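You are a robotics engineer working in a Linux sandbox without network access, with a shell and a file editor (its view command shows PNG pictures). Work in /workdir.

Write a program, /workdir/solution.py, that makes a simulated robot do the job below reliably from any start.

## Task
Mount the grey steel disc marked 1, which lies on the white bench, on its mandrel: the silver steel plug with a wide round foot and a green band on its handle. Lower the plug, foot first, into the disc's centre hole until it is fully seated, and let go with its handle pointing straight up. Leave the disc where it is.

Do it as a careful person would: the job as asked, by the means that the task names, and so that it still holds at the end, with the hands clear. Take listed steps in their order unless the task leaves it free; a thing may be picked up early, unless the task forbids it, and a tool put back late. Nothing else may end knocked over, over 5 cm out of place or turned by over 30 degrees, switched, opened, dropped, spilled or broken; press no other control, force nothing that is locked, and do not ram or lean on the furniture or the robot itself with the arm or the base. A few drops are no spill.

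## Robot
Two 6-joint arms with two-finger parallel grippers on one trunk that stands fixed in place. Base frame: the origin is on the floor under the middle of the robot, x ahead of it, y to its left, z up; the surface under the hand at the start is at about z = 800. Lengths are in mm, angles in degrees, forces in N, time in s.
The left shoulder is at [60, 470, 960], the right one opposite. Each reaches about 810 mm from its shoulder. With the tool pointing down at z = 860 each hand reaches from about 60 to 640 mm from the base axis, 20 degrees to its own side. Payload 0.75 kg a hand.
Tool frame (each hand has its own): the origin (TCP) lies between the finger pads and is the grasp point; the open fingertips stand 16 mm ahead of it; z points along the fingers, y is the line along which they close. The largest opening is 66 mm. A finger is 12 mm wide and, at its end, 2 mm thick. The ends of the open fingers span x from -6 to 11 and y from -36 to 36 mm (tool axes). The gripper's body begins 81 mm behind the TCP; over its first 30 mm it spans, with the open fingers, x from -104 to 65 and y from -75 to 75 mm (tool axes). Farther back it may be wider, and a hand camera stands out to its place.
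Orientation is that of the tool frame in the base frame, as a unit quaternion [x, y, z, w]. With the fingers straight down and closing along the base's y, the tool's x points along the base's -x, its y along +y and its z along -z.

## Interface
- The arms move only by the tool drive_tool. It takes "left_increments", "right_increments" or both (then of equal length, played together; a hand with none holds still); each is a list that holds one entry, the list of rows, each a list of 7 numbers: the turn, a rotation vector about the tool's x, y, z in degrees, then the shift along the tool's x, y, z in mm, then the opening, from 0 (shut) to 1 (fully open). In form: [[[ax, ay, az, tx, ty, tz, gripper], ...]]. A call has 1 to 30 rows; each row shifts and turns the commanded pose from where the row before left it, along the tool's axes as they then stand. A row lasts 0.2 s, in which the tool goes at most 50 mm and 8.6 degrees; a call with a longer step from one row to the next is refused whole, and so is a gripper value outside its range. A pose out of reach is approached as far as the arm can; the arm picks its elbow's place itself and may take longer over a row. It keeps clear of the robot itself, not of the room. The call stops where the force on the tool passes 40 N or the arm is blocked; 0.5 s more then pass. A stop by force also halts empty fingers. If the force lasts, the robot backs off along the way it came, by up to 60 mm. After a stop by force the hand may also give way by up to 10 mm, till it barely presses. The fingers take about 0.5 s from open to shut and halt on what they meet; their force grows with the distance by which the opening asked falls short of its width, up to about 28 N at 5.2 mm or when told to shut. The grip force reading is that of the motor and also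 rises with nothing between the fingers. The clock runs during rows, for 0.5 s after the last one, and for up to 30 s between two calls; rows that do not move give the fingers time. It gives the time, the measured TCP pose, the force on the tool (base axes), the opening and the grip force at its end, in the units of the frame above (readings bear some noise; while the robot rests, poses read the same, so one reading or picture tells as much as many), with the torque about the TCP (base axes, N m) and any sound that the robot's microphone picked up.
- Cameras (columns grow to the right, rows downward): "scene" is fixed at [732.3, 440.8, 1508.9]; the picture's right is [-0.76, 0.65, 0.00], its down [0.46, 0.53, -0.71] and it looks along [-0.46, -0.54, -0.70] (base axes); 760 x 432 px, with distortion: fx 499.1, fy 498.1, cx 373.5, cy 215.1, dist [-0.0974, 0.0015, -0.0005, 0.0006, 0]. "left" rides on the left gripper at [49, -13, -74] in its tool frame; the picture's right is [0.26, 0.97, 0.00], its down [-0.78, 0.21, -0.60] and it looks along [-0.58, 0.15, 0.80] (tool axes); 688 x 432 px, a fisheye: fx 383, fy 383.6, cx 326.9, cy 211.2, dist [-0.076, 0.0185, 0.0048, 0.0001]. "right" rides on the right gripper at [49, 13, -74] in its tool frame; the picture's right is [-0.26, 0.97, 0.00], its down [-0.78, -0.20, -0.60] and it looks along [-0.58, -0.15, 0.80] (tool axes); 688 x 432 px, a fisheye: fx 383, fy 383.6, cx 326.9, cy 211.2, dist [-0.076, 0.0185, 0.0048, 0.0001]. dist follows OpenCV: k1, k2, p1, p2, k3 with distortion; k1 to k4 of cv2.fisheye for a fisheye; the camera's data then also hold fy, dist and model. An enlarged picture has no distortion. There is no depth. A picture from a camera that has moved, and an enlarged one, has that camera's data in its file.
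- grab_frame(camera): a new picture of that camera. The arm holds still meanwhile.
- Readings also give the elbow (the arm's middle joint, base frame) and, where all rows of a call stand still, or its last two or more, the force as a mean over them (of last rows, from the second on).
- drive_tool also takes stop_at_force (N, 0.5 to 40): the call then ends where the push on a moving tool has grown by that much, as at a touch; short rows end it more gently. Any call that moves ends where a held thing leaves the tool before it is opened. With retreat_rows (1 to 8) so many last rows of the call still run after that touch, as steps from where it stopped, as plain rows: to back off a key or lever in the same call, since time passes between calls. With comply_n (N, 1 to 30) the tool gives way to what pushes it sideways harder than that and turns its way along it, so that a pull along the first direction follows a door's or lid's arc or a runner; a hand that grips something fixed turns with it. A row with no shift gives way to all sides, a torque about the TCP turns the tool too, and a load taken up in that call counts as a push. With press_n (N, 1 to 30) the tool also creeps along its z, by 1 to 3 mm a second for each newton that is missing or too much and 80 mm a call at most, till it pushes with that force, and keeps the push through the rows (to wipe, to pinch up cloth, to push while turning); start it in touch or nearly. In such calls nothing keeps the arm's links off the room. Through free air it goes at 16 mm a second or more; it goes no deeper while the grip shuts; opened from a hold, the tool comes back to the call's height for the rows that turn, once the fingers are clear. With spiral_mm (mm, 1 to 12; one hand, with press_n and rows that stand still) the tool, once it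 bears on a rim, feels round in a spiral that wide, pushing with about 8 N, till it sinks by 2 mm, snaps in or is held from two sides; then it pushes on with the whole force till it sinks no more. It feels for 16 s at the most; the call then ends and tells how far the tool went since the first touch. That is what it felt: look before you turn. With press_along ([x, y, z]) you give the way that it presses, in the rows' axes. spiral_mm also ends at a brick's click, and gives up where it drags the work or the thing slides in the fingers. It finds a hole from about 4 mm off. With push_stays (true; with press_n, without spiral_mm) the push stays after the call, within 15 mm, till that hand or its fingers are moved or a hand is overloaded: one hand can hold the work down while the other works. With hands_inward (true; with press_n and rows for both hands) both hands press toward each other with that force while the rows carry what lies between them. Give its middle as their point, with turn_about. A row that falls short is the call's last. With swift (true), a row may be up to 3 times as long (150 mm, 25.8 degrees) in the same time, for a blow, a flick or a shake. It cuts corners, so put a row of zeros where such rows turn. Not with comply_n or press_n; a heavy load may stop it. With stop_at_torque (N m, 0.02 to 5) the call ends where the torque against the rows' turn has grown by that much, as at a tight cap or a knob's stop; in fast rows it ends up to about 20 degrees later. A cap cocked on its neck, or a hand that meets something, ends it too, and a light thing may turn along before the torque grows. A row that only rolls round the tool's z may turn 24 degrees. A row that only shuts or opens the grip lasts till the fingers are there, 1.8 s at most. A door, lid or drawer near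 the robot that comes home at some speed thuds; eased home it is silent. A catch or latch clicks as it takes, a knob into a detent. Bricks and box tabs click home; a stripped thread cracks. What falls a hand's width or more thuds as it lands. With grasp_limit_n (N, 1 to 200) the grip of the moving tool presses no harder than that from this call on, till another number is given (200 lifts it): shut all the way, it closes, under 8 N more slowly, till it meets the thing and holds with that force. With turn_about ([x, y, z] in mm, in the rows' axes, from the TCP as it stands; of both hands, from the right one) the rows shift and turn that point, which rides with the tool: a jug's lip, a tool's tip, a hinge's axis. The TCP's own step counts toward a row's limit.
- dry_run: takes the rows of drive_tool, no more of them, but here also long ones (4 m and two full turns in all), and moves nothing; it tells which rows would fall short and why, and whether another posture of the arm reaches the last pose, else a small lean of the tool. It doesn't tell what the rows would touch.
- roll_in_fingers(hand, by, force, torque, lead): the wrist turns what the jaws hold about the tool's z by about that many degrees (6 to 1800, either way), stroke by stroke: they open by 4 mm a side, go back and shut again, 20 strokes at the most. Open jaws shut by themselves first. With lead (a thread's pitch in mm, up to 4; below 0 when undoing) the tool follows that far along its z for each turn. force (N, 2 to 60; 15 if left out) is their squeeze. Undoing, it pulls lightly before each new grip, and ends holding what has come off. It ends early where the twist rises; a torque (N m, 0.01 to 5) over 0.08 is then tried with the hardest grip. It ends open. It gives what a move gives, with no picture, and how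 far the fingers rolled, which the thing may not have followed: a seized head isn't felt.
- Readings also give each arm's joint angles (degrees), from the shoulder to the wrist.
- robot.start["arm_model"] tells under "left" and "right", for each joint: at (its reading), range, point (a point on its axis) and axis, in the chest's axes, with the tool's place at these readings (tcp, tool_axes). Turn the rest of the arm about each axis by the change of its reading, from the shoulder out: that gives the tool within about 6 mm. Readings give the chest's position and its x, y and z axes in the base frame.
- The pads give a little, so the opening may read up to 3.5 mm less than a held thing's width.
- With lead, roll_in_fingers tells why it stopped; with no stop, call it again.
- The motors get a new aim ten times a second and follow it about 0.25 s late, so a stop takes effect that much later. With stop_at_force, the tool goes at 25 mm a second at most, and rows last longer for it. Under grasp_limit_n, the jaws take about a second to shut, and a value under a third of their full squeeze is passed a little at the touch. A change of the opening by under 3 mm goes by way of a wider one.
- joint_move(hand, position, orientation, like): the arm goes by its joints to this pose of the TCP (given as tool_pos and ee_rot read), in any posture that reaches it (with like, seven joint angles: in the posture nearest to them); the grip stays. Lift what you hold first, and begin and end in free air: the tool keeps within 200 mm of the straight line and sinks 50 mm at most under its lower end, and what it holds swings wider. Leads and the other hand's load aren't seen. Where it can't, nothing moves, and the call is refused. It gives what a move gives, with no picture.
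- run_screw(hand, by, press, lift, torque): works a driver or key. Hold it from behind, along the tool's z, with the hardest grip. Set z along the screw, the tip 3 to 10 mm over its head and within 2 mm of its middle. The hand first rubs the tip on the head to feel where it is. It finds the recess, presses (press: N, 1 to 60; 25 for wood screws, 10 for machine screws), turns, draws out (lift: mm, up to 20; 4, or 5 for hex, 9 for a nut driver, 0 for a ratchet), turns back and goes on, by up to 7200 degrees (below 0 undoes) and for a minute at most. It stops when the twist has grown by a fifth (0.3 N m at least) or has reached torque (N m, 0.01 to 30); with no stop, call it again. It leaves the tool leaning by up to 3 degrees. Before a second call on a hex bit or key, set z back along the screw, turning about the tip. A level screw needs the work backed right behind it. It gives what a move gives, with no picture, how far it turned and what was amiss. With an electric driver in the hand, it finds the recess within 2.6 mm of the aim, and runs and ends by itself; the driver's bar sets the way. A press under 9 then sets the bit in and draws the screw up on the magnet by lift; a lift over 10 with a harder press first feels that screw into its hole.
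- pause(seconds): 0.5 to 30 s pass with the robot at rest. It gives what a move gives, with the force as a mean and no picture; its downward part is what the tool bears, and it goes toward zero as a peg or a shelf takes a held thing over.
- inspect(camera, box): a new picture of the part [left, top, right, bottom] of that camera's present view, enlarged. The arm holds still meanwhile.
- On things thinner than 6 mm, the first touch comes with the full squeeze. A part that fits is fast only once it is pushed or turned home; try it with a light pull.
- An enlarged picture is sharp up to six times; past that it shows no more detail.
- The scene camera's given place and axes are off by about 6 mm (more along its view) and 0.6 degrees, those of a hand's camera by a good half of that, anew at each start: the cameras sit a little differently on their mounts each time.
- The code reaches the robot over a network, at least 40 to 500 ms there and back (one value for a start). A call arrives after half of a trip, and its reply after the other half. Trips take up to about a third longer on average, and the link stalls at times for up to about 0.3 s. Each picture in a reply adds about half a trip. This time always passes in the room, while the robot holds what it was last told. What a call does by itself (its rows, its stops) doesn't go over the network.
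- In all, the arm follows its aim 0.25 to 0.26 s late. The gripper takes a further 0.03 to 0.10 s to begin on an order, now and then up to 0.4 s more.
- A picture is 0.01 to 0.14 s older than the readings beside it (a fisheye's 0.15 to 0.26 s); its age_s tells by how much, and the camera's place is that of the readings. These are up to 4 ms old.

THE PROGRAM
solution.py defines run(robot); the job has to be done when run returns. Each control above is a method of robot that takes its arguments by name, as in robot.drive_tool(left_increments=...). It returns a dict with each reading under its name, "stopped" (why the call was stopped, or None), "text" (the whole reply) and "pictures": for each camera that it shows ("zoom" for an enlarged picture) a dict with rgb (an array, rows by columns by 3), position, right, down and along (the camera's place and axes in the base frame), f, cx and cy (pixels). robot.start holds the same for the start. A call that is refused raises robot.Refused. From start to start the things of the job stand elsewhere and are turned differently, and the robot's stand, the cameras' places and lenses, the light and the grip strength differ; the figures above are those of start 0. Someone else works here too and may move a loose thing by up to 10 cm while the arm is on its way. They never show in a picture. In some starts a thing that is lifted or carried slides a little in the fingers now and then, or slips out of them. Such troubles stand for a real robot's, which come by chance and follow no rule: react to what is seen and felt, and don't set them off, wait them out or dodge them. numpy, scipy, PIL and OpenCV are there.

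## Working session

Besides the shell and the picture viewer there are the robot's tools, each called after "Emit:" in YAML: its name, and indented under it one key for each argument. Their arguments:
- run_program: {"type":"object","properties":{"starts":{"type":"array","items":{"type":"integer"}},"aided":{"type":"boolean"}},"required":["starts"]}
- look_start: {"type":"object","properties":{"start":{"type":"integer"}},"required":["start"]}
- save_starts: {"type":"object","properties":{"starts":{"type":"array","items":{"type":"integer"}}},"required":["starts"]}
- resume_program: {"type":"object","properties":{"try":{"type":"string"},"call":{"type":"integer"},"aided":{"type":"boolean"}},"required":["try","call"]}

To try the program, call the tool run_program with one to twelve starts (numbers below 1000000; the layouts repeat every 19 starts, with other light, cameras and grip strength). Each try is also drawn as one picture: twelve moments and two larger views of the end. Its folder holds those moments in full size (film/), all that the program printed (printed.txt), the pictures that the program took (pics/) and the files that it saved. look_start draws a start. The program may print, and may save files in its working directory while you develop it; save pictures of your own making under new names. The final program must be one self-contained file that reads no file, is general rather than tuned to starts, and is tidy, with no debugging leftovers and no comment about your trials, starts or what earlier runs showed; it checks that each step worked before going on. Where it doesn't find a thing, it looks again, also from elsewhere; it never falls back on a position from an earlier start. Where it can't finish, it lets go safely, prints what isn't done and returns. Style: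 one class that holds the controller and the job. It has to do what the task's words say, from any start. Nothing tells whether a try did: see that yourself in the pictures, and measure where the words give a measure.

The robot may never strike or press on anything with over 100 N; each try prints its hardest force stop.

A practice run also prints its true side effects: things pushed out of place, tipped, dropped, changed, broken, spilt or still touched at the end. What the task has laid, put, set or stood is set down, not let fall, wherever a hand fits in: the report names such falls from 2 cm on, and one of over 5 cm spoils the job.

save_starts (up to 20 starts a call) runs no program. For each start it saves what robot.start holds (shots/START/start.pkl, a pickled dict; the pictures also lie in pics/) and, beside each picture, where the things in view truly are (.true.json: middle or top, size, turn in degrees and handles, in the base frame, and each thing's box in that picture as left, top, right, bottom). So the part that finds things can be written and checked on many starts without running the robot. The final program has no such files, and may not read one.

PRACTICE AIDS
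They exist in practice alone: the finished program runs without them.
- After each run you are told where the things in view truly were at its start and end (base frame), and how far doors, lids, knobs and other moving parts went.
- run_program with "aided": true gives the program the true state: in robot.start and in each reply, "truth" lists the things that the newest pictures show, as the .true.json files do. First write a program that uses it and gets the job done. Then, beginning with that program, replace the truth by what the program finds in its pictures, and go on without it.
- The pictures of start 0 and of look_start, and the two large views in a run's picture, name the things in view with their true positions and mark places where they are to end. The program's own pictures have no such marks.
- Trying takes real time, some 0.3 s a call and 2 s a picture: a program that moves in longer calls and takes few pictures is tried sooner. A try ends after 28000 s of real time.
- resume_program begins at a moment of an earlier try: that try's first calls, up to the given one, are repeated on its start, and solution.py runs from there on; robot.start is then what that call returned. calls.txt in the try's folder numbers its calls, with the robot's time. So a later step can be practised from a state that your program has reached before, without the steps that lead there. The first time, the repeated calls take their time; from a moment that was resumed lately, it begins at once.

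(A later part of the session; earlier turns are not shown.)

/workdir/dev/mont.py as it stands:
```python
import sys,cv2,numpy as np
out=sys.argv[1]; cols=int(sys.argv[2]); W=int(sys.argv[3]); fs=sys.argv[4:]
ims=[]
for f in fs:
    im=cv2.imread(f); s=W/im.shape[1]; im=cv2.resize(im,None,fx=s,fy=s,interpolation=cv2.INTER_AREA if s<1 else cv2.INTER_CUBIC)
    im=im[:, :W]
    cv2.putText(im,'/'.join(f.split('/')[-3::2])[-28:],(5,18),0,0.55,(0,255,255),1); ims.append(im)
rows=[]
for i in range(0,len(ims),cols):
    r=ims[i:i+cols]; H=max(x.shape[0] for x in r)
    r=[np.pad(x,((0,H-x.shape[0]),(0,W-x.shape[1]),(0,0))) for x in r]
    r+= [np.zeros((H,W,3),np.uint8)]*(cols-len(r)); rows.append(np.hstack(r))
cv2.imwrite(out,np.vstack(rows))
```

View /tmp/m.png

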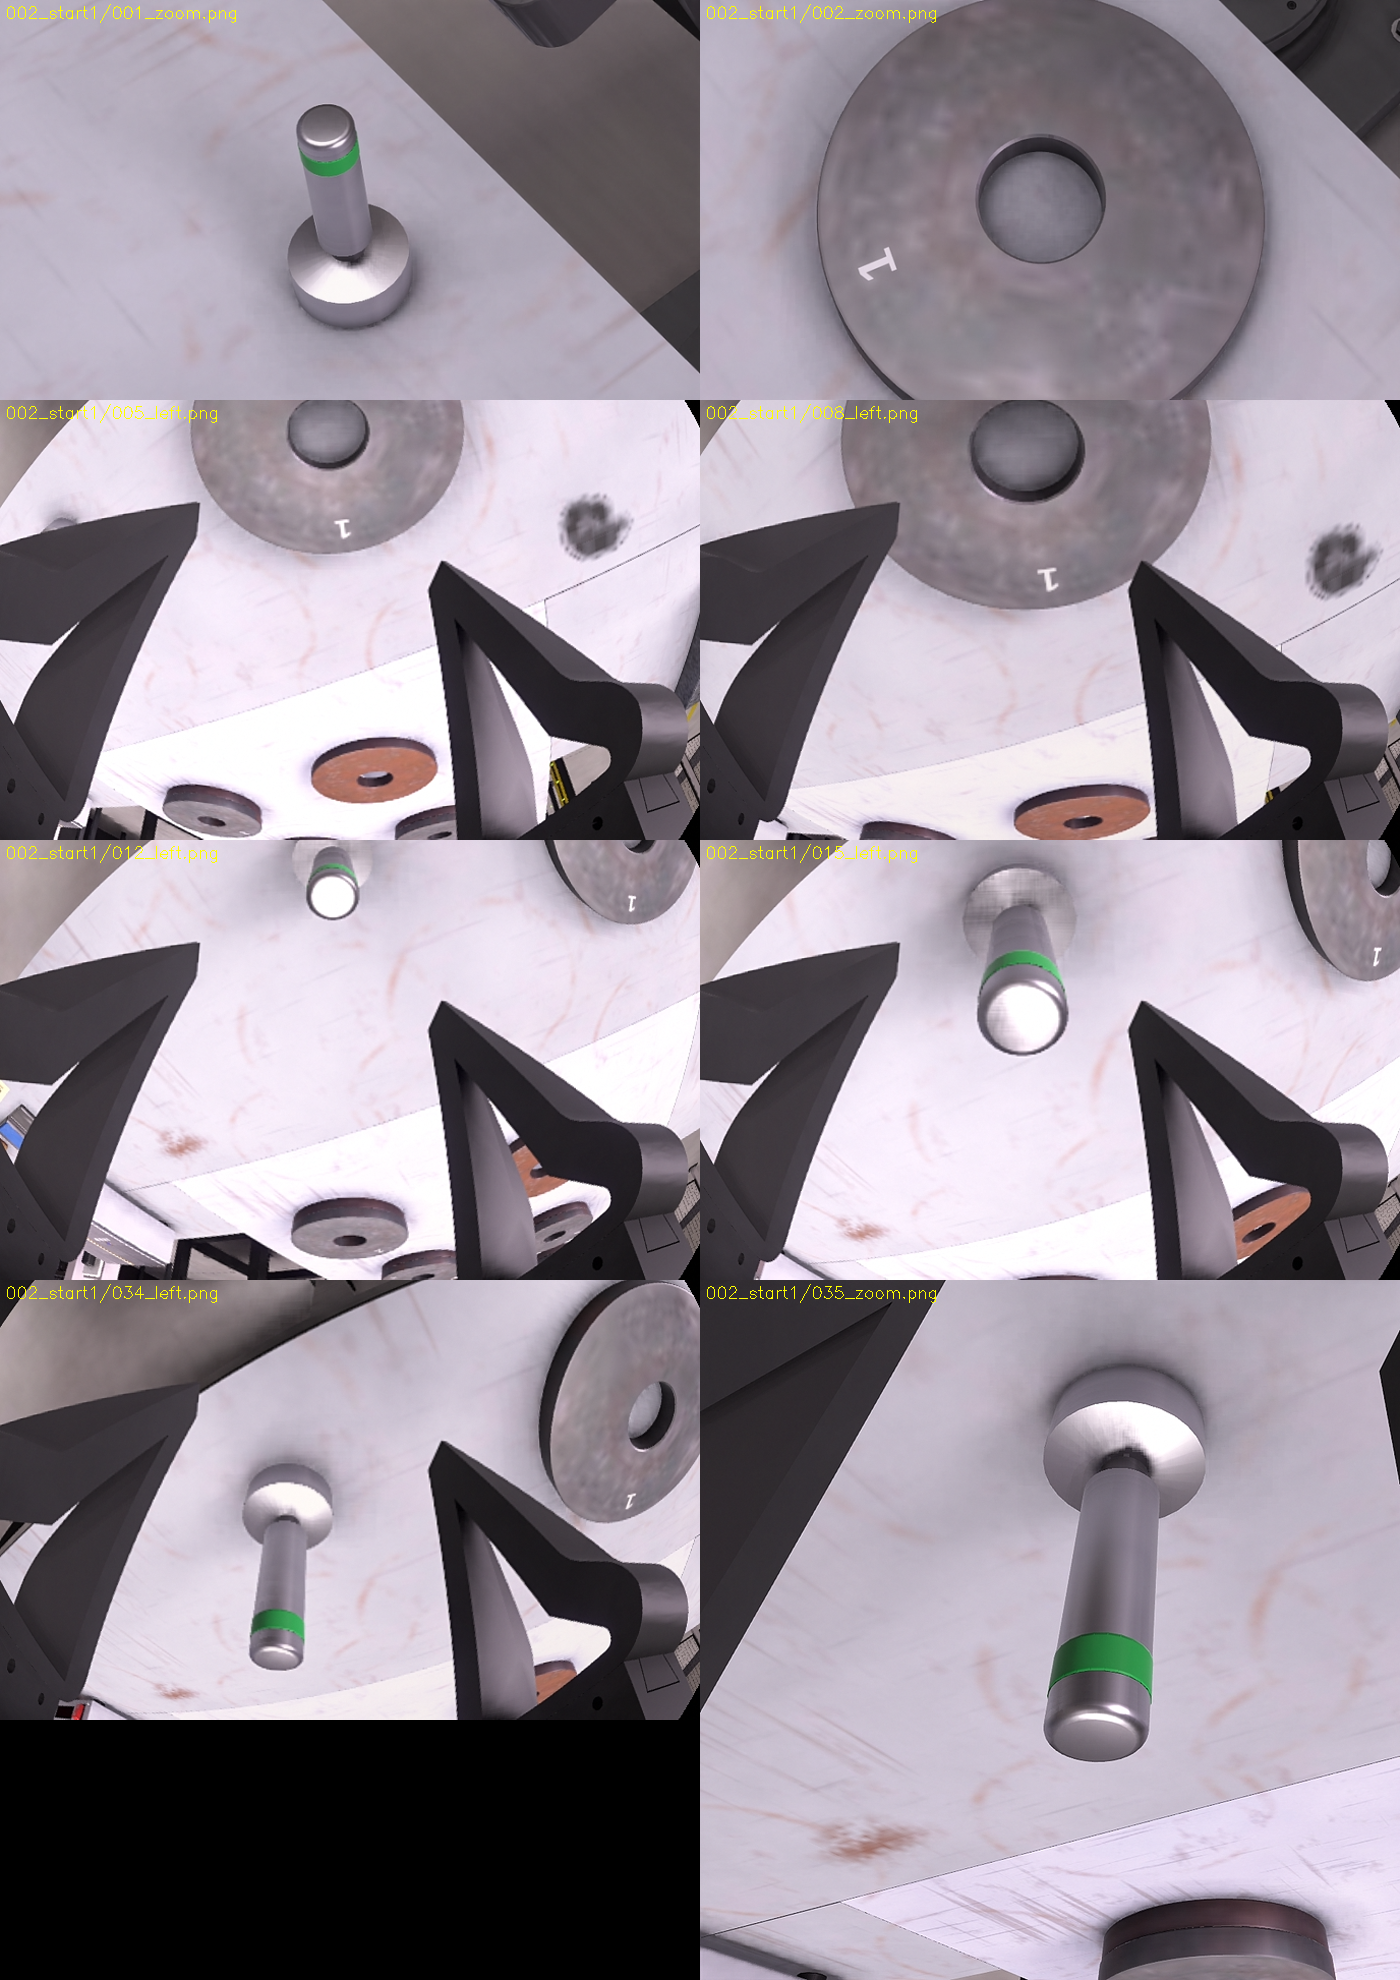

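```bash
cd /workdir; cat > dev/kin.py <<'E'
import numpy as np
from scipy.spatial.transform import Rotation as Rot
IDX=[0,1,3,4,5,6]
class Kin:
    def __init__(s,m,chest=(0,0,960)):
        s.at=np.array(m['at'])[IDX]; s.pt=np.array(m['point'])[IDX]+chest
        a=np.array(m['axis'])[IDX]; s.ax=a/np.linalg.norm(a,axis=1)[:,None]
        s.tcp=np.array(m['tcp'])+chest; s.R=Rot.from_matrix(np.array(m['tool_axes']).T)
    def fk(s,q):
        p=s.tcp.copy(); R=s.R
        for i in range(5,-1,-1):
            r=Rot.from_rotvec(s.ax[i]*np.radians(q[i]-s.at[i])); p=s.pt[i]+r.apply(p-s.pt[i]); R=r*R
        return p,R
    def jac(s,q):
        p,R=s.fk(q); J=np.zeros((6,6))
        for i in range(6):
            d=np.array(q,float); d[i]+=0.01; p2,R2=s.fk(d)
            J[:,i]=np.r_[p2-p,np.degrees((R2*R.inv()).as_rotvec())]/0.01
        return J
    def ik(s,p,R,q):
        q=np.array(q,float)
        for _ in range(30):
            p1,R1=s.fk(q); e=np.r_[p-p1,np.degrees((R*R1.inv()).as_rotvec())]
            if np.abs(e).max()<1e-3: break
            d=np.linalg.solve(s.jac(q),e); q+=d*min(1,15/np.abs(d).max())
        return q
E
cat > /tmp/a.py <<'E'
import pickle,sys,numpy as np
sys.path.insert(0,'dev'); from kin import *
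np.set_printoptions(precision=2,suppress=True,linewidth=200)
s=pickle.load(open('shots/1/start.pkl','rb')); log=pickle.load(open('runs/002_start1/log.pkl','rb'))
K=Kin(s['arm_model']['left'])
p=np.array(s['left_tool_pos']); R=Rot.from_quat(s['left_ee_rot']); qc0=K.at
for n,k,r in log:
    if n=='drive_tool' and 'left_increments' in k:
        for row in k['left_increments'][0]:
            p=p+R.apply(row[3:6]); R=R*Rot.from_rotvec(np.radians(row[:3]))
        q=np.array(r['left_joint angles'])[IDX]
        qc=K.ik(p,R,q)
        qm=K.ik(np.array(r['left_tool_pos']),Rot.from_quat(r['left_ee_rot']),q)
        print(p.round(),'fkerr',K.fk(q)[0]-r['left_tool_pos'],'q',q,'dqc',qc-qc0,'q-qc',q-qc); qc0=qc
E
python3 /tmp/a.py
```

```text
[ 452.  293. 1000.] fkerr [-0.23 -0.2   0.24] q [ 24.6  13.7  82.5   0.1  83.6 -15.5] dqc [-15.3   10.66   2.37   0.01 -13.6  -55.25] q-qc [ 0.29 -0.71  0.03  0.11  0.44  0.24]
[452. 293. 920.] fkerr [ 0.44 -0.29  0.17] q [ 24.5  17.5  92.1   0.1  69.6 -15.6] dqc [ -0.     3.7   10.28  -0.   -13.98   0.  ] q-qc [ 0.19 -0.6  -0.66  0.11  0.42  0.13]
[ 452.  293. 1000.] fkerr [ 0.28 -0.32  0.55] q [ 24.5  15.9  83.    0.1  82.7 -15.6] dqc [ -0.    -3.7  -10.28   0.    13.98  -0.  ] q-qc [ 0.19  1.49  0.53  0.11 -0.46  0.14]
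[ 407.   35. 1000.] fkerr [ 0.25  0.09 -0.53] q [ 51.3  52.9  16.2  -0.2 110.9  11.1] dqc [ 27.11  40.56 -70.25   0.02  29.69  27.11] q-qc [-0.13 -2.07  3.98 -0.21 -1.95 -0.28]
[407.  35. 950.] fkerr [-0.03 -0.08 -0.11] q [51.4 48.5 38.9 -0.2 95.3 11.2] dqc [ -0.    -8.85  26.92  -0.   -18.07  -0.  ] q-qc [-0.03  2.38 -0.24 -0.21  0.52 -0.18]
[408.  35. 950.] fkerr [-0.13 -0.1  -0.41] q [51.4 48.3 38.9 -0.2 95.1 11.2] dqc [-0.08  0.25 -0.47 -0.    0.22 -0.08] q-qc [ 0.05  1.93  0.22 -0.21  0.11 -0.1 ]
[409.  35. 950.] fkerr [ 0.21 -0.3   0.27] q [51.4 48.2 38.8 -0.2 95.1 11.2] dqc [-0.08  0.25 -0.47 -0.    0.22 -0.08] q-qc [ 0.13  1.58  0.6  -0.21 -0.11 -0.02]
[410.  35. 950.] fkerr [ 0.08  0.14 -0.76] q [51.4 48.3 37.9 -0.3 95.4 11.2] dqc [-0.08  0.26 -0.49 -0.    0.23 -0.08] q-qc [ 0.21  1.42  0.18 -0.31 -0.04  0.06]
[411.  35. 950.] fkerr [ 0.18 -0.18 -0.32] q [51.4 48.3 37.1 -0.3 95.7 11.2] dqc [-0.08  0.26 -0.5  -0.    0.23 -0.08] q-qc [ 0.29  1.15 -0.12 -0.31  0.03  0.14]
[412.  35. 950.] fkerr [ 0.01  0.06 -0.4 ] q [51.3 48.3 37.  -0.3 95.8 11.2] dqc [-0.08  0.27 -0.51 -0.    0.24 -0.08] q-qc [ 0.27  0.88  0.28 -0.31 -0.11  0.22]
[413.  35. 950.] fkerr [-0.1  -0.16 -0.23] q [51.2 48.3 36.1 -0.3 96.2 11.1] dqc [-0.08  0.28 -0.52 -0.    0.24 -0.08] q-qc [ 0.25  0.61 -0.1  -0.31  0.05  0.2 ]
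[411.  35. 950.] fkerr [-0.31 -0.08  0.25] q [51.2 48.2 36.6 -0.3 96.1 11.1] dqc [ 0.16 -0.54  1.02  0.   -0.48  0.16] q-qc [ 0.09  1.05 -0.62 -0.31  0.43  0.04]
[409.  35. 950.] fkerr [-0.21 -0.14 -0.01] q [51.3 48.2 37.5 -0.3 95.7 11.1] dqc [ 0.16 -0.52  0.98  0.   -0.46  0.16] q-qc [ 0.03  1.58 -0.7  -0.31  0.49 -0.12]
[407.  35. 950.] fkerr [ 0.01 -0.17  0.21] q [51.5 48.1 38.4 -0.3 95.3 11.3] dqc [ 0.16 -0.51  0.94  0.   -0.44  0.16] q-qc [ 0.07  1.98 -0.74 -0.31  0.52 -0.08]
[405.  35. 950.] fkerr [ 0.07 -0.32  0.02] q [51.6 48.  39.3 -0.3 94.8 11.4] dqc [ 0.16 -0.49  0.91  0.   -0.42  0.16] q-qc [ 0.01  2.37 -0.75 -0.31  0.44 -0.14]
[403.  35. 950.] fkerr [ 0.26  0.18 -0.25] q [51.7 47.4 40.4 -0.3 94.3 11.5] dqc [ 0.16 -0.47  0.88  0.   -0.41  0.16] q-qc [-0.05  2.25 -0.53 -0.31  0.35 -0.2 ]
[401.  35. 950.] fkerr [0.39 0.06 0.71] q [51.9 47.  41.  -0.3 94.  11.7] dqc [ 0.16 -0.46  0.85  0.   -0.39  0.16] q-qc [-0.01  2.31 -0.78 -0.31  0.44 -0.16]
[327. 105. 930.] fkerr [-0.02 -0.03  0.02] q [53.8 23.2 84.9 -0.3 73.4 13.8] dqc [  1.91 -23.2   43.68   0.   -20.48   1.91] q-qc [-0.02  1.71 -0.56 -0.31  0.32  0.03]
```

```bash
cd /workdir; cat > dev/base1.py <<'E'
import numpy as np, pickle, cv2
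from scipy.spatial.transform import Rotation as Rot
np.set_printoptions(precision=1,suppress=True,linewidth=200)
J=[0,1,3,4,5,6]
def project(cam,P):
    d=np.atleast_2d(P)-cam['position']
    x,y,z=d@cam['right'],d@cam['down'],d@cam['along']
    fy=cam.get('fy',cam['f']); m=cam.get('model')
    if m=='fisheye':
        r=np.hypot(x,y)+1e-9; t=np.arctan2(r,z); k=cam['dist']
        td=t*(1+k[0]*t**2+k[1]*t**4+k[2]*t**6+k[3]*t**8); a,b=x/r*td,y/r*td
    else:
        a,b=x/z,y/z
        if m=='radial':
            k=cam['dist']; r2=a*a+b*b; s=1+k[0]*r2+k[1]*r2*r2
            a,b=a*s,b*s
    return np.c_[cam['cx']+cam['f']*a,cam['cy']+fy*b]
class Job:
    def __init__(s,robot):
        s.robot=robot; s.now=dict(robot.start); s.log=[]
        s.cmd={}; s.grip={}; s.lag={}; s.model={}
        for h in ('left','right'):
            m=robot.start['arm_model'][h]; chest=np.array(robot.start['chest position'])
            ax=np.array(m['axis'])[J]
            s.model[h]=dict(at=np.array(m['at'])[J],pt=np.array(m['point'])[J]+chest,ax=ax/np.linalg.norm(ax,axis=1)[:,None],tcp=np.array(m['tcp'])+chest,R=Rot.from_matrix(np.array(m['tool_axes']).T).as_matrix())
            s.cmd[h]=s.pose(h); s.grip[h]=1.0
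            s.lag[h]=np.array([[-.25,-2.,-.55,-.3,-.45,-.25],[.25,.7,.65,.3,.45,.25]])
    def call(s,name,**k):
        r=getattr(s.robot,name)(**k); s.log.append((name,k,r,dict(s.now)))
        s.now.update({a:b for a,b in r.items() if a.startswith(('left_','right_')) or a=='t'})
        return r
    def pose(s,h): return np.array(s.now[h+'_tool_pos']),Rot.from_quat(s.now[h+'_ee_rot']).as_matrix()
    def fk(s,h,q):
        m=s.model[h]; R=np.eye(3); t=np.zeros(3); axes=[]; pts=[]
        for i in range(6):
            axes.append(R@m['ax'][i]); pts.append(R@m['pt'][i]+t)
            r=cv2.Rodrigues(m['ax'][i]*np.radians(q[i]-m['at'][i]))[0]
            t=t+R@(m['pt'][i]-r@m['pt'][i]); R=R@r
        p=R@m['tcp']+t; axes=np.array(axes)
        return p,R@m['R'],np.vstack([np.cross(axes,p-np.array(pts)).T,200*axes.T])*np.pi/180
    def ik(s,h,p,R,q=None):
        q=np.array(s.now[h+'_joint angles'])[J] if q is None else np.array(q,float)
        for _ in range(60):
            p1,R1,Jm=s.fk(h,q); e=np.r_[p-p1,200*cv2.Rodrigues(R@R1.T)[0].ravel()]
            if np.abs(e).max()<1e-2: break
            d=np.linalg.solve(Jm.T@Jm+1e-3*np.eye(6),Jm.T@e); q=q+d*min(1,10/np.abs(d).max()); q[2]=max(q[2],8)
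        return q
    def joints(s,h): return s.ik(h,*s.pose(h))
    def drive(s,h,p,R,step=20,turn=6,hold=0,**k):
        p0,R0=s.cmd[h]; d=p-p0; rv=Rot.from_matrix(R0.T@R).as_rotvec()
        n=int(max(1,np.ceil(np.linalg.norm(d)/step),np.ceil(np.degrees(np.linalg.norm(rv))/turn)))
        rows=[]; Rk=R0
        for i in range(n):
            rows.append([*np.degrees(rv/n),*(Rk.T@d/n),s.grip[h]]); Rk=Rk@Rot.from_rotvec(rv/n).as_matrix()
        rows+=[[0]*6+[s.grip[h]]]*hold
        for i in range(0,len(rows),30):
            r=s.call('drive_tool',**{h+'_increments':[[list(map(float,x)) for x in rows[i:i+30]]]},**k)
            if r['stopped']: print('STOPPED',r['stopped']); break
        s.cmd[h]=(np.array(p),R)
        return r
    def move(s,h,p,R,tries=1,tol=1.0,**k):
        p=np.array(p,float); lag=s.lag[h]
        for it in range(tries):
            q0=s.joints(h); qt=s.ik(h,p,R); qc=s.ik(h,*s.cmd[h])
            p0,R0=s.pose(h); dist=np.linalg.norm(p-p0)
            way=qt-q0
            if dist>30:
                f=15/dist; way=qt-s.ik(h,p+(p0-p)*f,R@Rot.from_rotvec(f*Rot.from_matrix(R.T@R0).as_rotvec()).as_matrix(),qt)
            qn=np.where(np.abs(qt-q0)<0.06,qc,qt+np.where(way>0,lag[1],lag[0]))
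            r=s.drive(h,*s.fk(h,qn)[:2],hold=1,**k)
            q1=s.joints(h); now=qn-q1
            for i in range(6):
                side=int(way[i]>0)
                if abs(q1[i]-q0[i])>0.12 and (q1[i]-q0[i])*way[i]>0:
                    ch=now[i]-lag[side,i]
                    if dist>30: lag[:,i]+=ch*np.array([1,.5] if side==0 else [.5,1])
                    else: lag[side,i]+=ch
                elif abs(qt[i]-q0[i])>=0.06:
                    lag[1,i]=max(lag[1,i],now[i]); lag[0,i]=min(lag[0,i],now[i])
            e=s.pose(h)[0]-p; er=np.degrees(Rot.from_matrix(s.pose(h)[1]@R.T).as_rotvec())
            with np.printoptions(precision=2): print(f'  move {h} t={s.now["t"]} to',p.round(1),'err',e,er,'dq',qt-q0,'left',qt-q1,'lag',now,'F',s.now[h+'_ft_force'])
            if np.linalg.norm(e)<tol: break
        return r
    def aim(s,h,p,tilt,az=None):
        d=np.array(p[:2])-s.model[h]['pt'][1][:2]
        az=np.degrees(np.arctan2(d[1],d[0])) if az is None else az
        return Rot.from_euler('ZY',[az,180-tilt],degrees=True).as_matrix()
    def set_grip(s,h,g,n=4,**k):
        s.grip[h]=g; r=s.call('drive_tool',**{h+'_increments':[[[0.]*6+[g]]*n]},**k)
        print('  grip',g,s.now[h+'_width'],s.now[h+'_finger_force'],s.now[h+'_ft_force'],s.now[h+'_tool_pos']); return r
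    def look(s,c):
        r=s.call('grab_frame',camera=c); s.truth(r); return r['pictures'][c]
    def zoom(s,c,box): return s.call('inspect',camera=c,box=[int(b) for b in box])['pictures']['zoom']
    def truth(s,r):
        T={t['name']:t for t in r.get('truth',[])}
        print('  truth',[(n,T[n]['centre'],T[n]['tilt']) for n in ('bore plug','steel disc') if n in T]); return T
E
cat dev/base1.py > solution.py; cat >> solution.py <<'E'
def run(robot):
    s=Job(robot)
    try: job(s)
    finally: pickle.dump((robot.start,s.log),open('log.pkl','wb'))
def job(s):
    T=s.truth(s.robot.start); plug=np.array(T['bore plug']['centre']); disc=np.array(T['steel disc']['centre'])
    p,R=s.pose('right'); s.move('right',[300,-350,1080],s.aim('right',[300,-350],0))
    h='left'; plug[2]=800; disc[2]=818
    R=s.aim(h,plug,52); rad=R[:,2]*[1,1,0]; rad/=np.linalg.norm(rad)
    s.move(h,plug-rad*90+[0,0,200],R)
    s.move(h,plug-rad*90+[0,0,70],R,tries=3)
    c=s.look(h); u=project(c,plug+[0,0,57])[0]
    s.zoom(h,[u[0]-120,max(0,u[1]-170),u[0]+120,min(431,u[1]+170)])
    u=project(c,plug+[0,0,15])[0]
    s.zoom(h,[u[0]-90,max(0,u[1]-70),u[0]+90,min(431,u[1]+70)])
    u=project(c,plug+[0,0,100])[0]
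    s.zoom(h,[u[0]-90,max(0,u[1]-70),u[0]+90,min(431,u[1]+70)])
    R=s.aim(h,plug,20)
    s.move(h,plug-rad*70+[0,0,130],R); s.look(h)
    s.move(h,plug-rad*45+[0,0,68],R,tries=2); s.look(h)
    s.move(h,plug+[0,0,68],R,tries=3,step=10); s.look(h)
    s.set_grip(h,0,6); s.look(h)
    s.move(h,plug+[0,0,68+50],R,tries=2,step=10); s.look(h); s.zoom(h,[150,0,500,260])
    R=s.aim(h,disc,20); rad=R[:,2]*[1,1,0]; rad/=np.linalg.norm(rad)
    s.move(h,disc-rad*60+[0,0,68+60],R,tries=2); s.look(h)
    s.move(h,disc+[0,0,68+30],R,tries=3); s.look(h); s.zoom(h,[150,0,500,260])
    s.move(h,disc+[0,0,68+10],R,tries=4); s.look(h); s.zoom(h,[150,0,500,260]); s.look('scene')
    for d in ([2,0,0],[0,2,0],[-2,0,0],[0,0,0]):
        s.move(h,disc+[0,0,68+10]+d,R,tries=3,tol=.7); s.look(h)
    r=s.call('drive_tool',left_increments=[[[0.]*7]*5],press_n=10,spiral_mm=8,press_along=list(map(float,R.T@[0,0,-1])))
    print(r['text']); s.look(h); s.look('scene')
    s.set_grip(h,1); s.look(h)
E
```

```text
(no output)
```

Emit:
run_program:
  starts: [1]
  aided: true

```text
start 1: the program ran to its end; ended at 80 s after 59 calls; force stops 0; side effects: disc is still touched; picture: runs/003_start1/film.png
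truly, at the start (base frame, mm): bore plug middle [407.0, 35.0, 857.0], turned -157.0 degrees; bore of disc one top [452.0, 293.0, 800.0], turned -141.0 degrees; steel disc middle [452.0, 293.0, 809.0], turned -108.0 degrees
truly, at the end (base frame, mm): bore plug middle [401.0, 124.0, 857.0], turned -145.0 degrees; bore of disc one top [453.0, 292.0, 800.0], turned -141.0 degrees; steel disc middle [453.0, 292.0, 809.0], turned -108.0 degrees; lot card middle [380.0, -580.0, 800.0]; ink pad middle [500.0, -590.0, 808.0], turned 0.0 degrees; demagnetiser switch middle [610.0, -561.0, 839.0], turned to 8.0 degrees (shut 8.0, open -8.0)
truly, parts that move: demagnetiser switch turns from 8 (shut) to -8 (open) degrees: 8 at the start, 8 to 8 on the way, 8 at the end
ft t=55.2 to [450. 293. 896.] err [-0.1 -1.1 -0.6] [-0.13 -0.23  0.13] dq [ 0.42 -0.16  0.36  0.02 -0.09  0.64] left [-0.18 -0.02 -0.18  0.15  0.46 -0.42] lag [-17.01 -12.16  11.89   4.33  -1.07  -9.08] F [12.1, -4.5, -4.2]
  move left t=56.3 to [450. 293. 896.] err [ 0.4 -0.3 -0.2] [-0.02 -0.25  0.15] dq [-0.18 -0.02 -0.18  0.15  0.46 -0.42] left [-0.09 -0.01 -0.1   0.28  0.34 -0.42] lag [-17.36 -12.15  11.37   4.26  -1.    -9.33] F [4.9, -2.8, -7.3]
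  truth [('bore plug', [401.0, 124.0, 857.0], 0), ('steel disc', [452.0, 293.0, 809.0], 0)]
  move left t=57.5 to [452. 293. 896.] err [-0.4  1.  -0.7] [-0.12  0.35  0.09] dq [-0.22  0.29 -0.52  0.36  0.46 -0.61] left [ 0.23 -0.06 -0.   -0.46 -0.21  0.41] lag [-17.13  -9.97  11.36   3.8   -1.22  -8.92] F [-12.1, 5.1, -1.5]
  move left t=58.6 to [452. 293. 896.] err [-0.2  0.2 -0.7] [ 0.09  0.42 -0.34] dq [ 0.23 -0.06 -0.   -0.47 -0.21  0.42] left [ 0.12 -0.2   0.24 -0.39 -0.46  0.71] lag [-16.89 -10.12  11.61   3.56  -1.54  -8.37] F [-12.9, 6.0, -1.2]
  move left t=59.7 to [452. 293. 896.] err [ 0.4  0.3 -0.3] [ 0.27  0.15 -0.29] dq [ 0.12 -0.2   0.24 -0.39 -0.46  0.71] left [ 0.03 -0.17  0.24  0.1  -0.32  0.28] lag [-16.86 -12.33  12.13   3.67  -1.86  -8.09] F [9.9, -3.5, -4.3]
  truth [('bore plug', [401.0, 124.0, 857.0], 0), ('steel disc', [452.0, 293.0, 809.0], 0)]
t: 72.6
left_tool_pos: [456.9, 290.5, 830.8]
left_ee_rot: [0.21, 0.959, -0.038, 0.184]
left_ft_force: [0.6, 1.3, 6.7]
left_mean force: [3.0, -0.69, 5.88]
left_wrist_torque: [0.12, 0.3, 0.04]
left_width: 0.0
left_finger_force: 19.6
left_joint angles: [24.4, 17.8, 0.0, 116.9, -0.3, 23.5, -0.1]
left_elbow: [196.4, 407.8, 1228.6]
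right_tool_pos: [293.0, -355.1, 1083.9]
right_ee_rot: [-0.229, 0.973, 0.008, 0.005]
right_ft_force: [0.4, 0.1, 0.2]
right_mean force: [-0.06, -0.27, -0.16]
right_wrist_torque: [0.01, 0.02, 0.04]
right_width: 65.9
right_finger_force: 0.1
right_joint angles: [25.6, -19.1, 0.0, 105.2, 0.9, 93.2, -0.9]
right_elbow: [23.0, -490.8, 1259.9]
left joints allow a turn about the tool's z of: [170.0, -170.0]
chest position: [-0.1, -0.1, 960.1]
chest axes: [[1.0, 0.0, 0.0], [0.0, 1.0, 0.0], [0.0, 0.0, 1.0]]
  truth [('bore plug', [401.0, 124.0, 857.0], 0), ('steel disc', [452.0, 293.0, 809.0], 0)]
  truth [('bore plug', [401.0, 124.0, 857.0], 0), ('steel disc', [452.0, 293.0, 809.0], 0)]
  grip 1 46.3 0.0 [-1.5, 5.7, 12.6] [456.6, 295.6, 829.5]
  truth [('bore plug', [401.0, 124.0, 857.0], 0), ('steel disc', [453.0, 292.0, 809.0], 0)]
```

```bash
cd /workdir/runs/003_start1; ls pics | grep png | tr '\n' ' '; cut -c1-300 printed.txt | head -42
```

```text
000_left.png 000_right.png 000_scene.png 007_left.png 008_zoom.png 009_zoom.png 011_zoom.png 013_left.png 017_left.png 021_left.png 024_left.png 027_left.png 028_zoom.png 032_left.png 037_left.png 038_zoom.png 044_left.png 045_zoom.png 046_scene.png 050_left.png 055_left.png 058_left.png 063_left.png 066_left.png 067_scene.png 070_left.png   truth [('bore plug', [407.0, 35.0, 857.0], 0), ('steel disc', [452.0, 293.0, 809.0], 0)]
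  move right t=4.2 to [ 300. -350. 1080.] err [-4.6 -3.3  3.3] [ 1.27 -0.41 -0.09] dq [-36.59 -54.33  71.27   0.07 -17.64 -63.03] left [ 0.93  1.61 -0.8  -0.97  0.11  0.79] lag [ 0.68 -0.39 -0.15 -0.67  0.56  0.54] F [11.7, 7.1, 4.5]
  move left t=7.5 to [ 350.9  105.3 1000. ] err [-1.16  0.56 -2.5 ] [ 0.6   0.   -0.01] dq [ 11.86  -6.74  40.66  -0.1  -86.48 -39.51] left [-0.25 -0.09 -0.16  2.28 -0.23 -2.1 ] lag [ 0.    0.61  0.49  2.58 -0.68 -2.35] F [0.8, -1.3, 8.2]
  move left t=9.8 to [350.9 105.3 870. ] err [ 1.24  1.76 -0.7 ] [ 0.78 -0.54 -0.66] dq [ -0.25  17.41   8.55   2.36 -26.44  -2.18] left [ 0.35  0.01  0.    0.86 -0.29  0.51] lag [-0.02  0.71  0.49  0.56 -0.97 -0.29] F [1.4, -0.9, 6.8]
  move left t=10.9 to [350.9 105.3 870. ] err [ 1.64  1.46 -0.2 ] [-0.62  0.64  1.61] dq [ 0.35  0.01  0.    0.86 -0.29  0.51] left [-0.06 -0.04 -0.07 -2.78  0.2   0.94] lag [ 0.12  0.66  0.42 -0.2  -0.77  0.65] F [0.0, -1.2, 6.8]
  move left t=12.0 to [350.9 105.3 870. ] err [ 0.04  0.26 -1.1 ] [ 0.36  0.12 -0.01] dq [-0.06 -0.04 -0.07 -2.78  0.2   0.94] left [-0.02 -0.1   0.13 -0.34 -0.39  0.43] lag [-0.04  0.6  -0.5  -0.64 -0.2   1.09] F [-7.1, 5.8, 4.9]
  truth [('bore plug', [407.0, 35.0, 857.0], 0), ('steel disc', [452.0, 293.0, 809.0], 0)]
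  move left t=15.0 to [363.3  89.7 930. ] err [ 1.47  0.29 -0.7 ] [ 0.59 -1.08 -2.4 ] dq [ -0.02   1.59 -33.21  -0.38  63.27   0.46] left [ 0.03 -0.06 -0.11  0.41  0.39  2.42] lag [ 0.02  0.65 -0.61  0.21  0.19  0.06] F [-10.8, 13.1, -1.1]
  truth [('bore plug', [407.0, 35.0, 857.0], 0), ('steel disc', [452.0, 293.0, 809.0], 0)]
  move left t=16.9 to [378.9  70.2 868. ] err [ 1.57  0.23 -0.7 ] [-0.43  0.06  2.12] dq [ 0.03  9.31 -1.93  0.41 -7.16  2.42] left [-0.02 -0.07 -0.11  0.68  0.47 -2.65] lag [-0.03  0.57 -0.72  0.9  -0.1  -0.35] F [-10.3, 11.8, 1.3]
  move left t=18.2 to [378.9  70.2 868. ] err [ 0.87 -1.87  5.3 ] [-0.33 -0.51 -0.8 ] dq [-0.02 -0.07 -0.11  0.68  0.47 -2.65] left [-0.02  0.41  0.32 -0.14 -0.16  0.91] lag [-0.04 -1.66 -0.39  0.76  0.27 -0.35] F [3.0, -3.6, -9.3]
  truth [('bore plug', [407.0, 35.0, 857.0], 0), ('steel disc', [452.0, 293.0, 809.0], 0)]
  move left t=20.3 to [407.  35. 868.] err [ 1.   2.  -2.2] [ 0.92 -0.56 -0.66] dq [ -0.02   8.14 -13.17  -0.14   5.6    0.91] left [-0.06 -0.19 -0.03  1.04 -0.15  0.18] lag [-0.08  0.38 -0.42  0.4   0.13 -0.17] F [-13.2, 16.3, -0.4]
  move left t=21.8 to [407.  35. 868.] err [-1.2 -2.2 -0.5] [-0.37  0.5   0.04] dq [-0.06 -0.19 -0.03  1.04 -0.15  0.18] left [-0.04 -0.23  0.31 -0.78 -0.1   0.26] lag [-0.07 -1.98 -0.08  0.5  -0.28  0.09] F [7.5, -9.1, -4.2]
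  move left t=22.8 to [407.  35. 868.] err [-0.1 -1.1  0.2] [-0.2   0.02 -0.03] dq [-0.04 -0.23  0.31 -0.78 -0.1   0.26] left [-0.03 -0.06  0.11 -0.19  0.09  0.09] lag [-0.06 -2.04  0.48  0.21 -0.18  0.17] F [13.2, -17.5, -2.4]
  truth [('bore plug', [407.0, 35.0, 857.0], 0), ('steel disc', [452.0, 293.0, 809.0], 0)]
  grip 0 23.4 28.8 [6.3, -6.0, -1.0] [408.2, 36.2, 868.9]
  truth [('bore plug', [404.0, 33.0, 858.0], 0), ('steel disc', [452.0, 293.0, 809.0], 0)]
  move left t=27.9 to [407.  35. 918.] err [ -2.8   3.9 -17.8] [1.92 1.62 0.34] dq [ 0.22 -3.41 -4.07 -0.17  7.48  0.06] left [ 0.01 -1.61 -0.25  0.05 -0.65 -0.36] lag [ 0.13 -3.65 -0.33  0.26 -0.53 -0.19] F [-0.3, 0.0, -17.8]
  move left t=29.1 to [407.  35. 918.] err [-0.3  0.3  1.6] [-0.03 -0.19 -0.09] dq [ 0.01 -1.61 -0.25  0.05 -0.65 -0.36] left [-0.04  0.26 -0.15  0.13  0.03  0.01] lag [ 0.08 -3.39 -0.48  0.34 -0.48 -0.43] F [8.0, -9.3, -12.6]
  truth [('bore plug', [403.0, 32.0, 908.0], 2), ('steel disc', [452.0, 293.0, 809.0], 0)]
STOPPED stopped in row 11 (left hand): the held thing left the tool; the commanded pose is now the measured one
  move left t=32.4 to [397.3 317.7 946. ] err [   4.59 -110.67   11.9 ] [ -1.58  -2.7  -11.  ] dq [-27.16 -34.74  44.13   0.12  -9.24   0.02] left [-13.75  -8.39  11.7    1.5   -0.21  -3.61] lag [-13.82 -11.79  12.05   2.03  -0.74  -4.06] F [-11.7, 8.8, -4.0]
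  move left t=34.5 to [397.3 317.7 946. ] err [-11.21 -19.67 -16.5 ] [-0.61  1.52  2.94] dq [-13.75  -8.39  11.7    1.5   -0.22  -3.62] left [-4.16 -1.82 -1.19  1.79  1.83 -8.43] lag [-17.98 -13.61  10.86   3.82   1.3   -8.86] F [12.4, -7.7, 0.8]
  truth [('bore plug', [401.0, 124.0, 857.0], 0), ('steel disc', [452.0, 293.0, 809.0], 0)]
  move left t=36.9 to [452. 293. 916.] err [33.7 -6.7  4.4] [-0.44 -1.22  0.7 ] dq [ -4.16  11.21 -11.     1.79  -1.4   -8.43] left [ 0.96 -4.65  7.2  -0.02 -1.26  0.3 ] lag [-17.02 -10.18  11.97   3.8   -2.    -8.56] F [-15.3, 5.7, -3.1]
  move left t=38.7 to [452. 293. 916.] err [-30.7 -47.2   9.2] [-3.45 -0.4  -0.83] dq [ 0.96 -4.65  7.2  -0.02 -1.26  0.3 ] left [-7.36  2.53 -1.96 -0.53  1.43 -6.71] lag [-15.71 -13.4   12.5    3.29  -0.57  -6.76] F [15.7, -7.8, -0.7]
  move left t=40.6 to [452. 293. 916.] err [  1.   29.9 -10.2] [ 4.49  2.26 -1.45] dq [-7.36  2.53 -1.96 -0.53  1.43 -6.71] left [ 2.95 -0.91 -0.11  2.51 -2.77  3.38] lag [-17.75  -9.82  10.88   2.76  -1.38  -8.54] F [-14.3, 5.2, -2.2]
  truth [('bore plug', [401.0, 124.0, 857.0], 0), ('steel disc', [452.0, 293.0, 809.0], 0)]
  move left t=42.6 to [452. 293. 896.] err [ -7.4 -19.2  -1.2] [-2.07  1.18  1.38] dq [ 2.95  1.05  1.59  2.51 -6.42  3.38] left [-2.27 -0.45  0.4  -1.63 -0.1  -2.94] lag [-16.5  -10.26  12.84   3.43  -2.06  -8.01] F [2.2, -1.0, 6.3]
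  move left t=44.0 to [452. 293. 896.] err [ 3.2 14.1  9.7] [ 1.45 -2.15 -0.37] dq [-2.27 -0.45  0.4  -1.63 -0.1  -2.94] left [ 1.2   1.99 -1.02  2.49  0.42  0.26] lag [-17.68 -12.09  11.82   4.44  -1.63  -9.75] F [14.2, -7.8, -1.0]
  move left t=45.3 to [452. 293. 896.] err [ 1.5 -2.1  3.7] [ 0.18 -0.45 -0.54] dq [ 1.2   1.99 -1.02  2.49  0.42  0.26] left [-0.28  0.15  0.53  0.39 -0.34  0.05] lag [-16.78 -10.11  11.61   3.82  -1.77  -7.96] F [-13.4, 6.3, -1.0]
  move left t=46.4 to [452. 293. 896.] err [3.3 2.  3.2] [-0.26 -0.29  0.82] dq [-0.28  0.15  0.53  0.39 -0.34  0.05] left [ 0.41  0.12  0.44  0.05 -0.19 -0.47] lag [-17.27  -9.99  12.27   3.86  -1.83  -8.47] F [3.0, -2.5, 7.3]
  truth [('bore plug', [401.0, 124.0, 857.0], 0), ('steel disc', [452.0, 293.0, 809.0], 0)]
  truth [('bore plug', [401.0, 124.0, 857.0], 0), ('steel disc', [452.0, 293.0, 809.0], 0)]
  move left t=48.2 to [454. 293. 896.] err [-0.4 -0.9  0.2] [ 0.15 -0.21 -0.78] dq [ 0.28  0.42  0.02  0.12 -0.07 -0.64] left [-0.13  0.07 -0.09 -0.02  0.15  0.71] lag [-16.91  -9.91  12.15   3.84  -1.68  -9.04] F [3.5, 0.6, 6.5]
  move left t=49.3 to [454. 293. 896.] err [ 0.3  0.8 -0.5] [ 0.07 -0.04 -0.08] dq [-0.13  0.07 -0.09 -0.02  0.15  0.71] left [ 0.11 -0.04 -0.06  0.02  0.1   0.19] lag [-17.16  -9.96  11.55   3.88  -1.67  -8.28] F [-6.7, 3.1, 1.7]
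  move left t=50.4 to [454. 293. 896.] err [ 0.4  0.5 -0.4] [-0.13  0.03  0.48] dq [ 0.11 -0.04 -0.06  0.02  0.1   0.19] left [ 0.08 -0.05 -0.02  0.02  0.11 -0.44] lag [-16.83  -9.97  11.59   3.88  -1.57  -8.72] F [-8.9, 5.5, 1.0]
  truth [('bore plug', [401.0, 124.0, 857.0], 0), ('steel disc', [452.0, 293.0, 809.0], 0)]
  move left t=51.7 to [452. 295. 896.] err [-0.8  0.1 -1.3] [0.07 0.08 0.03] dq [-0.08 -0.48  0.59  0.11 -0.08 -0.66] left [-0.06 -0.05 -0.2   0.11  0.15 -0.15] lag [-17.22 -12.15  12.07   3.95  -1.53  -9.2 ] F [15.5, -7.6, -2.2]
  move left t=52.8 to [452. 295. 896.] err [-0.6  0.  -1. ] [ 0.1  -0.07 -0.32] dq [-0.06 -0.05 -0.19  0.11  0.15 -0.16] left [-0.04 -0.01 -0.22  0.03  0.24  0.28] lag [-17.26 -12.1   11.33   3.98  -1.32  -8.91] F [-2.6, -0.3, -7.5]
  move left t=53.8 to [452. 295. 896.] err [0.9 0.2 0.7] [ 0.17 -0.2  -0.19] dq [-0.04 -0.01 -0.22  0.03  0.25  0.28] left [-0.   -0.    0.13  0.26 -0.02  0.05] lag [-17.22 -12.1   11.47   4.21  -1.34  -8.67] F [-1.7, 0.3, -9.3]
```

View /workdir/runs/003_start1/film.png

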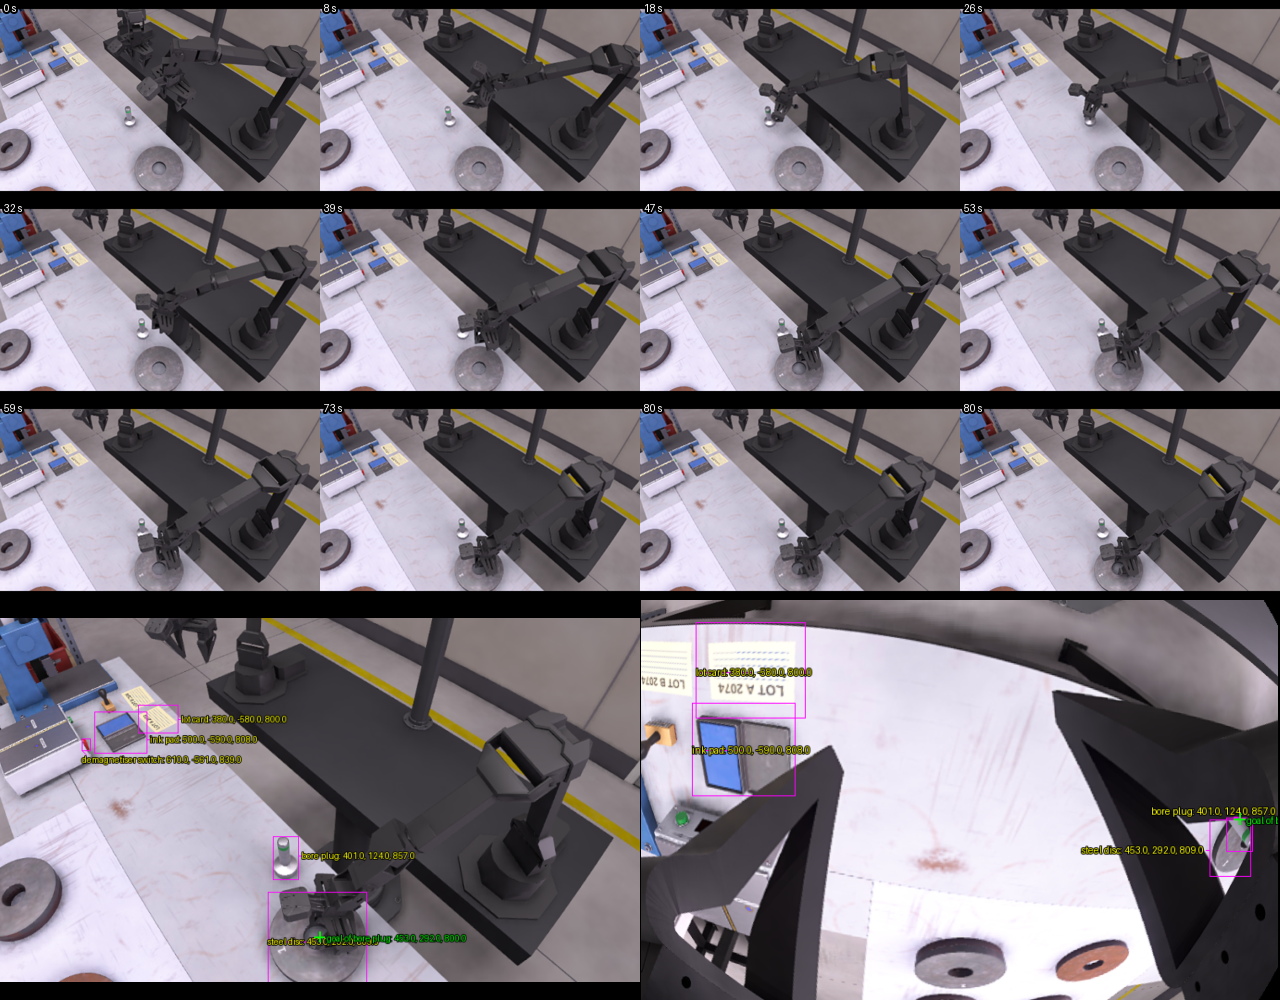

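```bash
cd /workdir; P=runs/003_start1/pics; python3 dev/mont.py /tmp/m.png 2 688 $P/008_zoom.png $P/009_zoom.png $P/017_left.png $P/021_left.png $P/024_left.png $P/027_left.png $P/028_zoom.png $P/037_left.png; python3 - <<'E'
import pickle
st,log=pickle.load(open('runs/003_start1/log.pkl','rb'))
for n,k,r,prev in log:
    if r.get('stopped'): print(r['text'])
E
```

```text
t: 32.4
left_tool_pos: [401.9, 207.0, 957.9]
left_ee_rot: [0.297, 0.934, -0.061, 0.191]
left_ft_force: [-11.7, 8.8, -4.0]
left_wrist_torque: [-0.16, -0.38, -0.01]
left_width: 0.0
left_finger_force: 19.4
left_joint angles: [38.1, 3.2, 0.0, 109.4, -1.5, 44.4, 3.6]
left_elbow: [122.2, 422.2, 1253.6]
right_tool_pos: [293.3, -355.5, 1083.5]
right_ee_rot: [-0.228, 0.974, 0.009, 0.006]
right_ft_force: [0.1, -2.5, -2.9]
right_wrist_torque: [0.18, -0.2, 0.0]
right_width: 65.9
right_finger_force: 0.2
right_joint angles: [25.4, -19.1, 0.0, 105.3, 1.0, 93.1, -1.0]
right_elbow: [23.0, -490.8, 1259.9]
left joints allow a turn about the tool's z of: [180.0, -170.0]
chest position: [-0.1, -0.1, 960.1]
chest axes: [[1.0, 0.0001, 0.0], [-0.0001, 1.0, 0.0], [0.0, 0.0, 1.0]]
stopped in row 11 (left hand): the held thing left the tool; the commanded pose is now the measured one
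```

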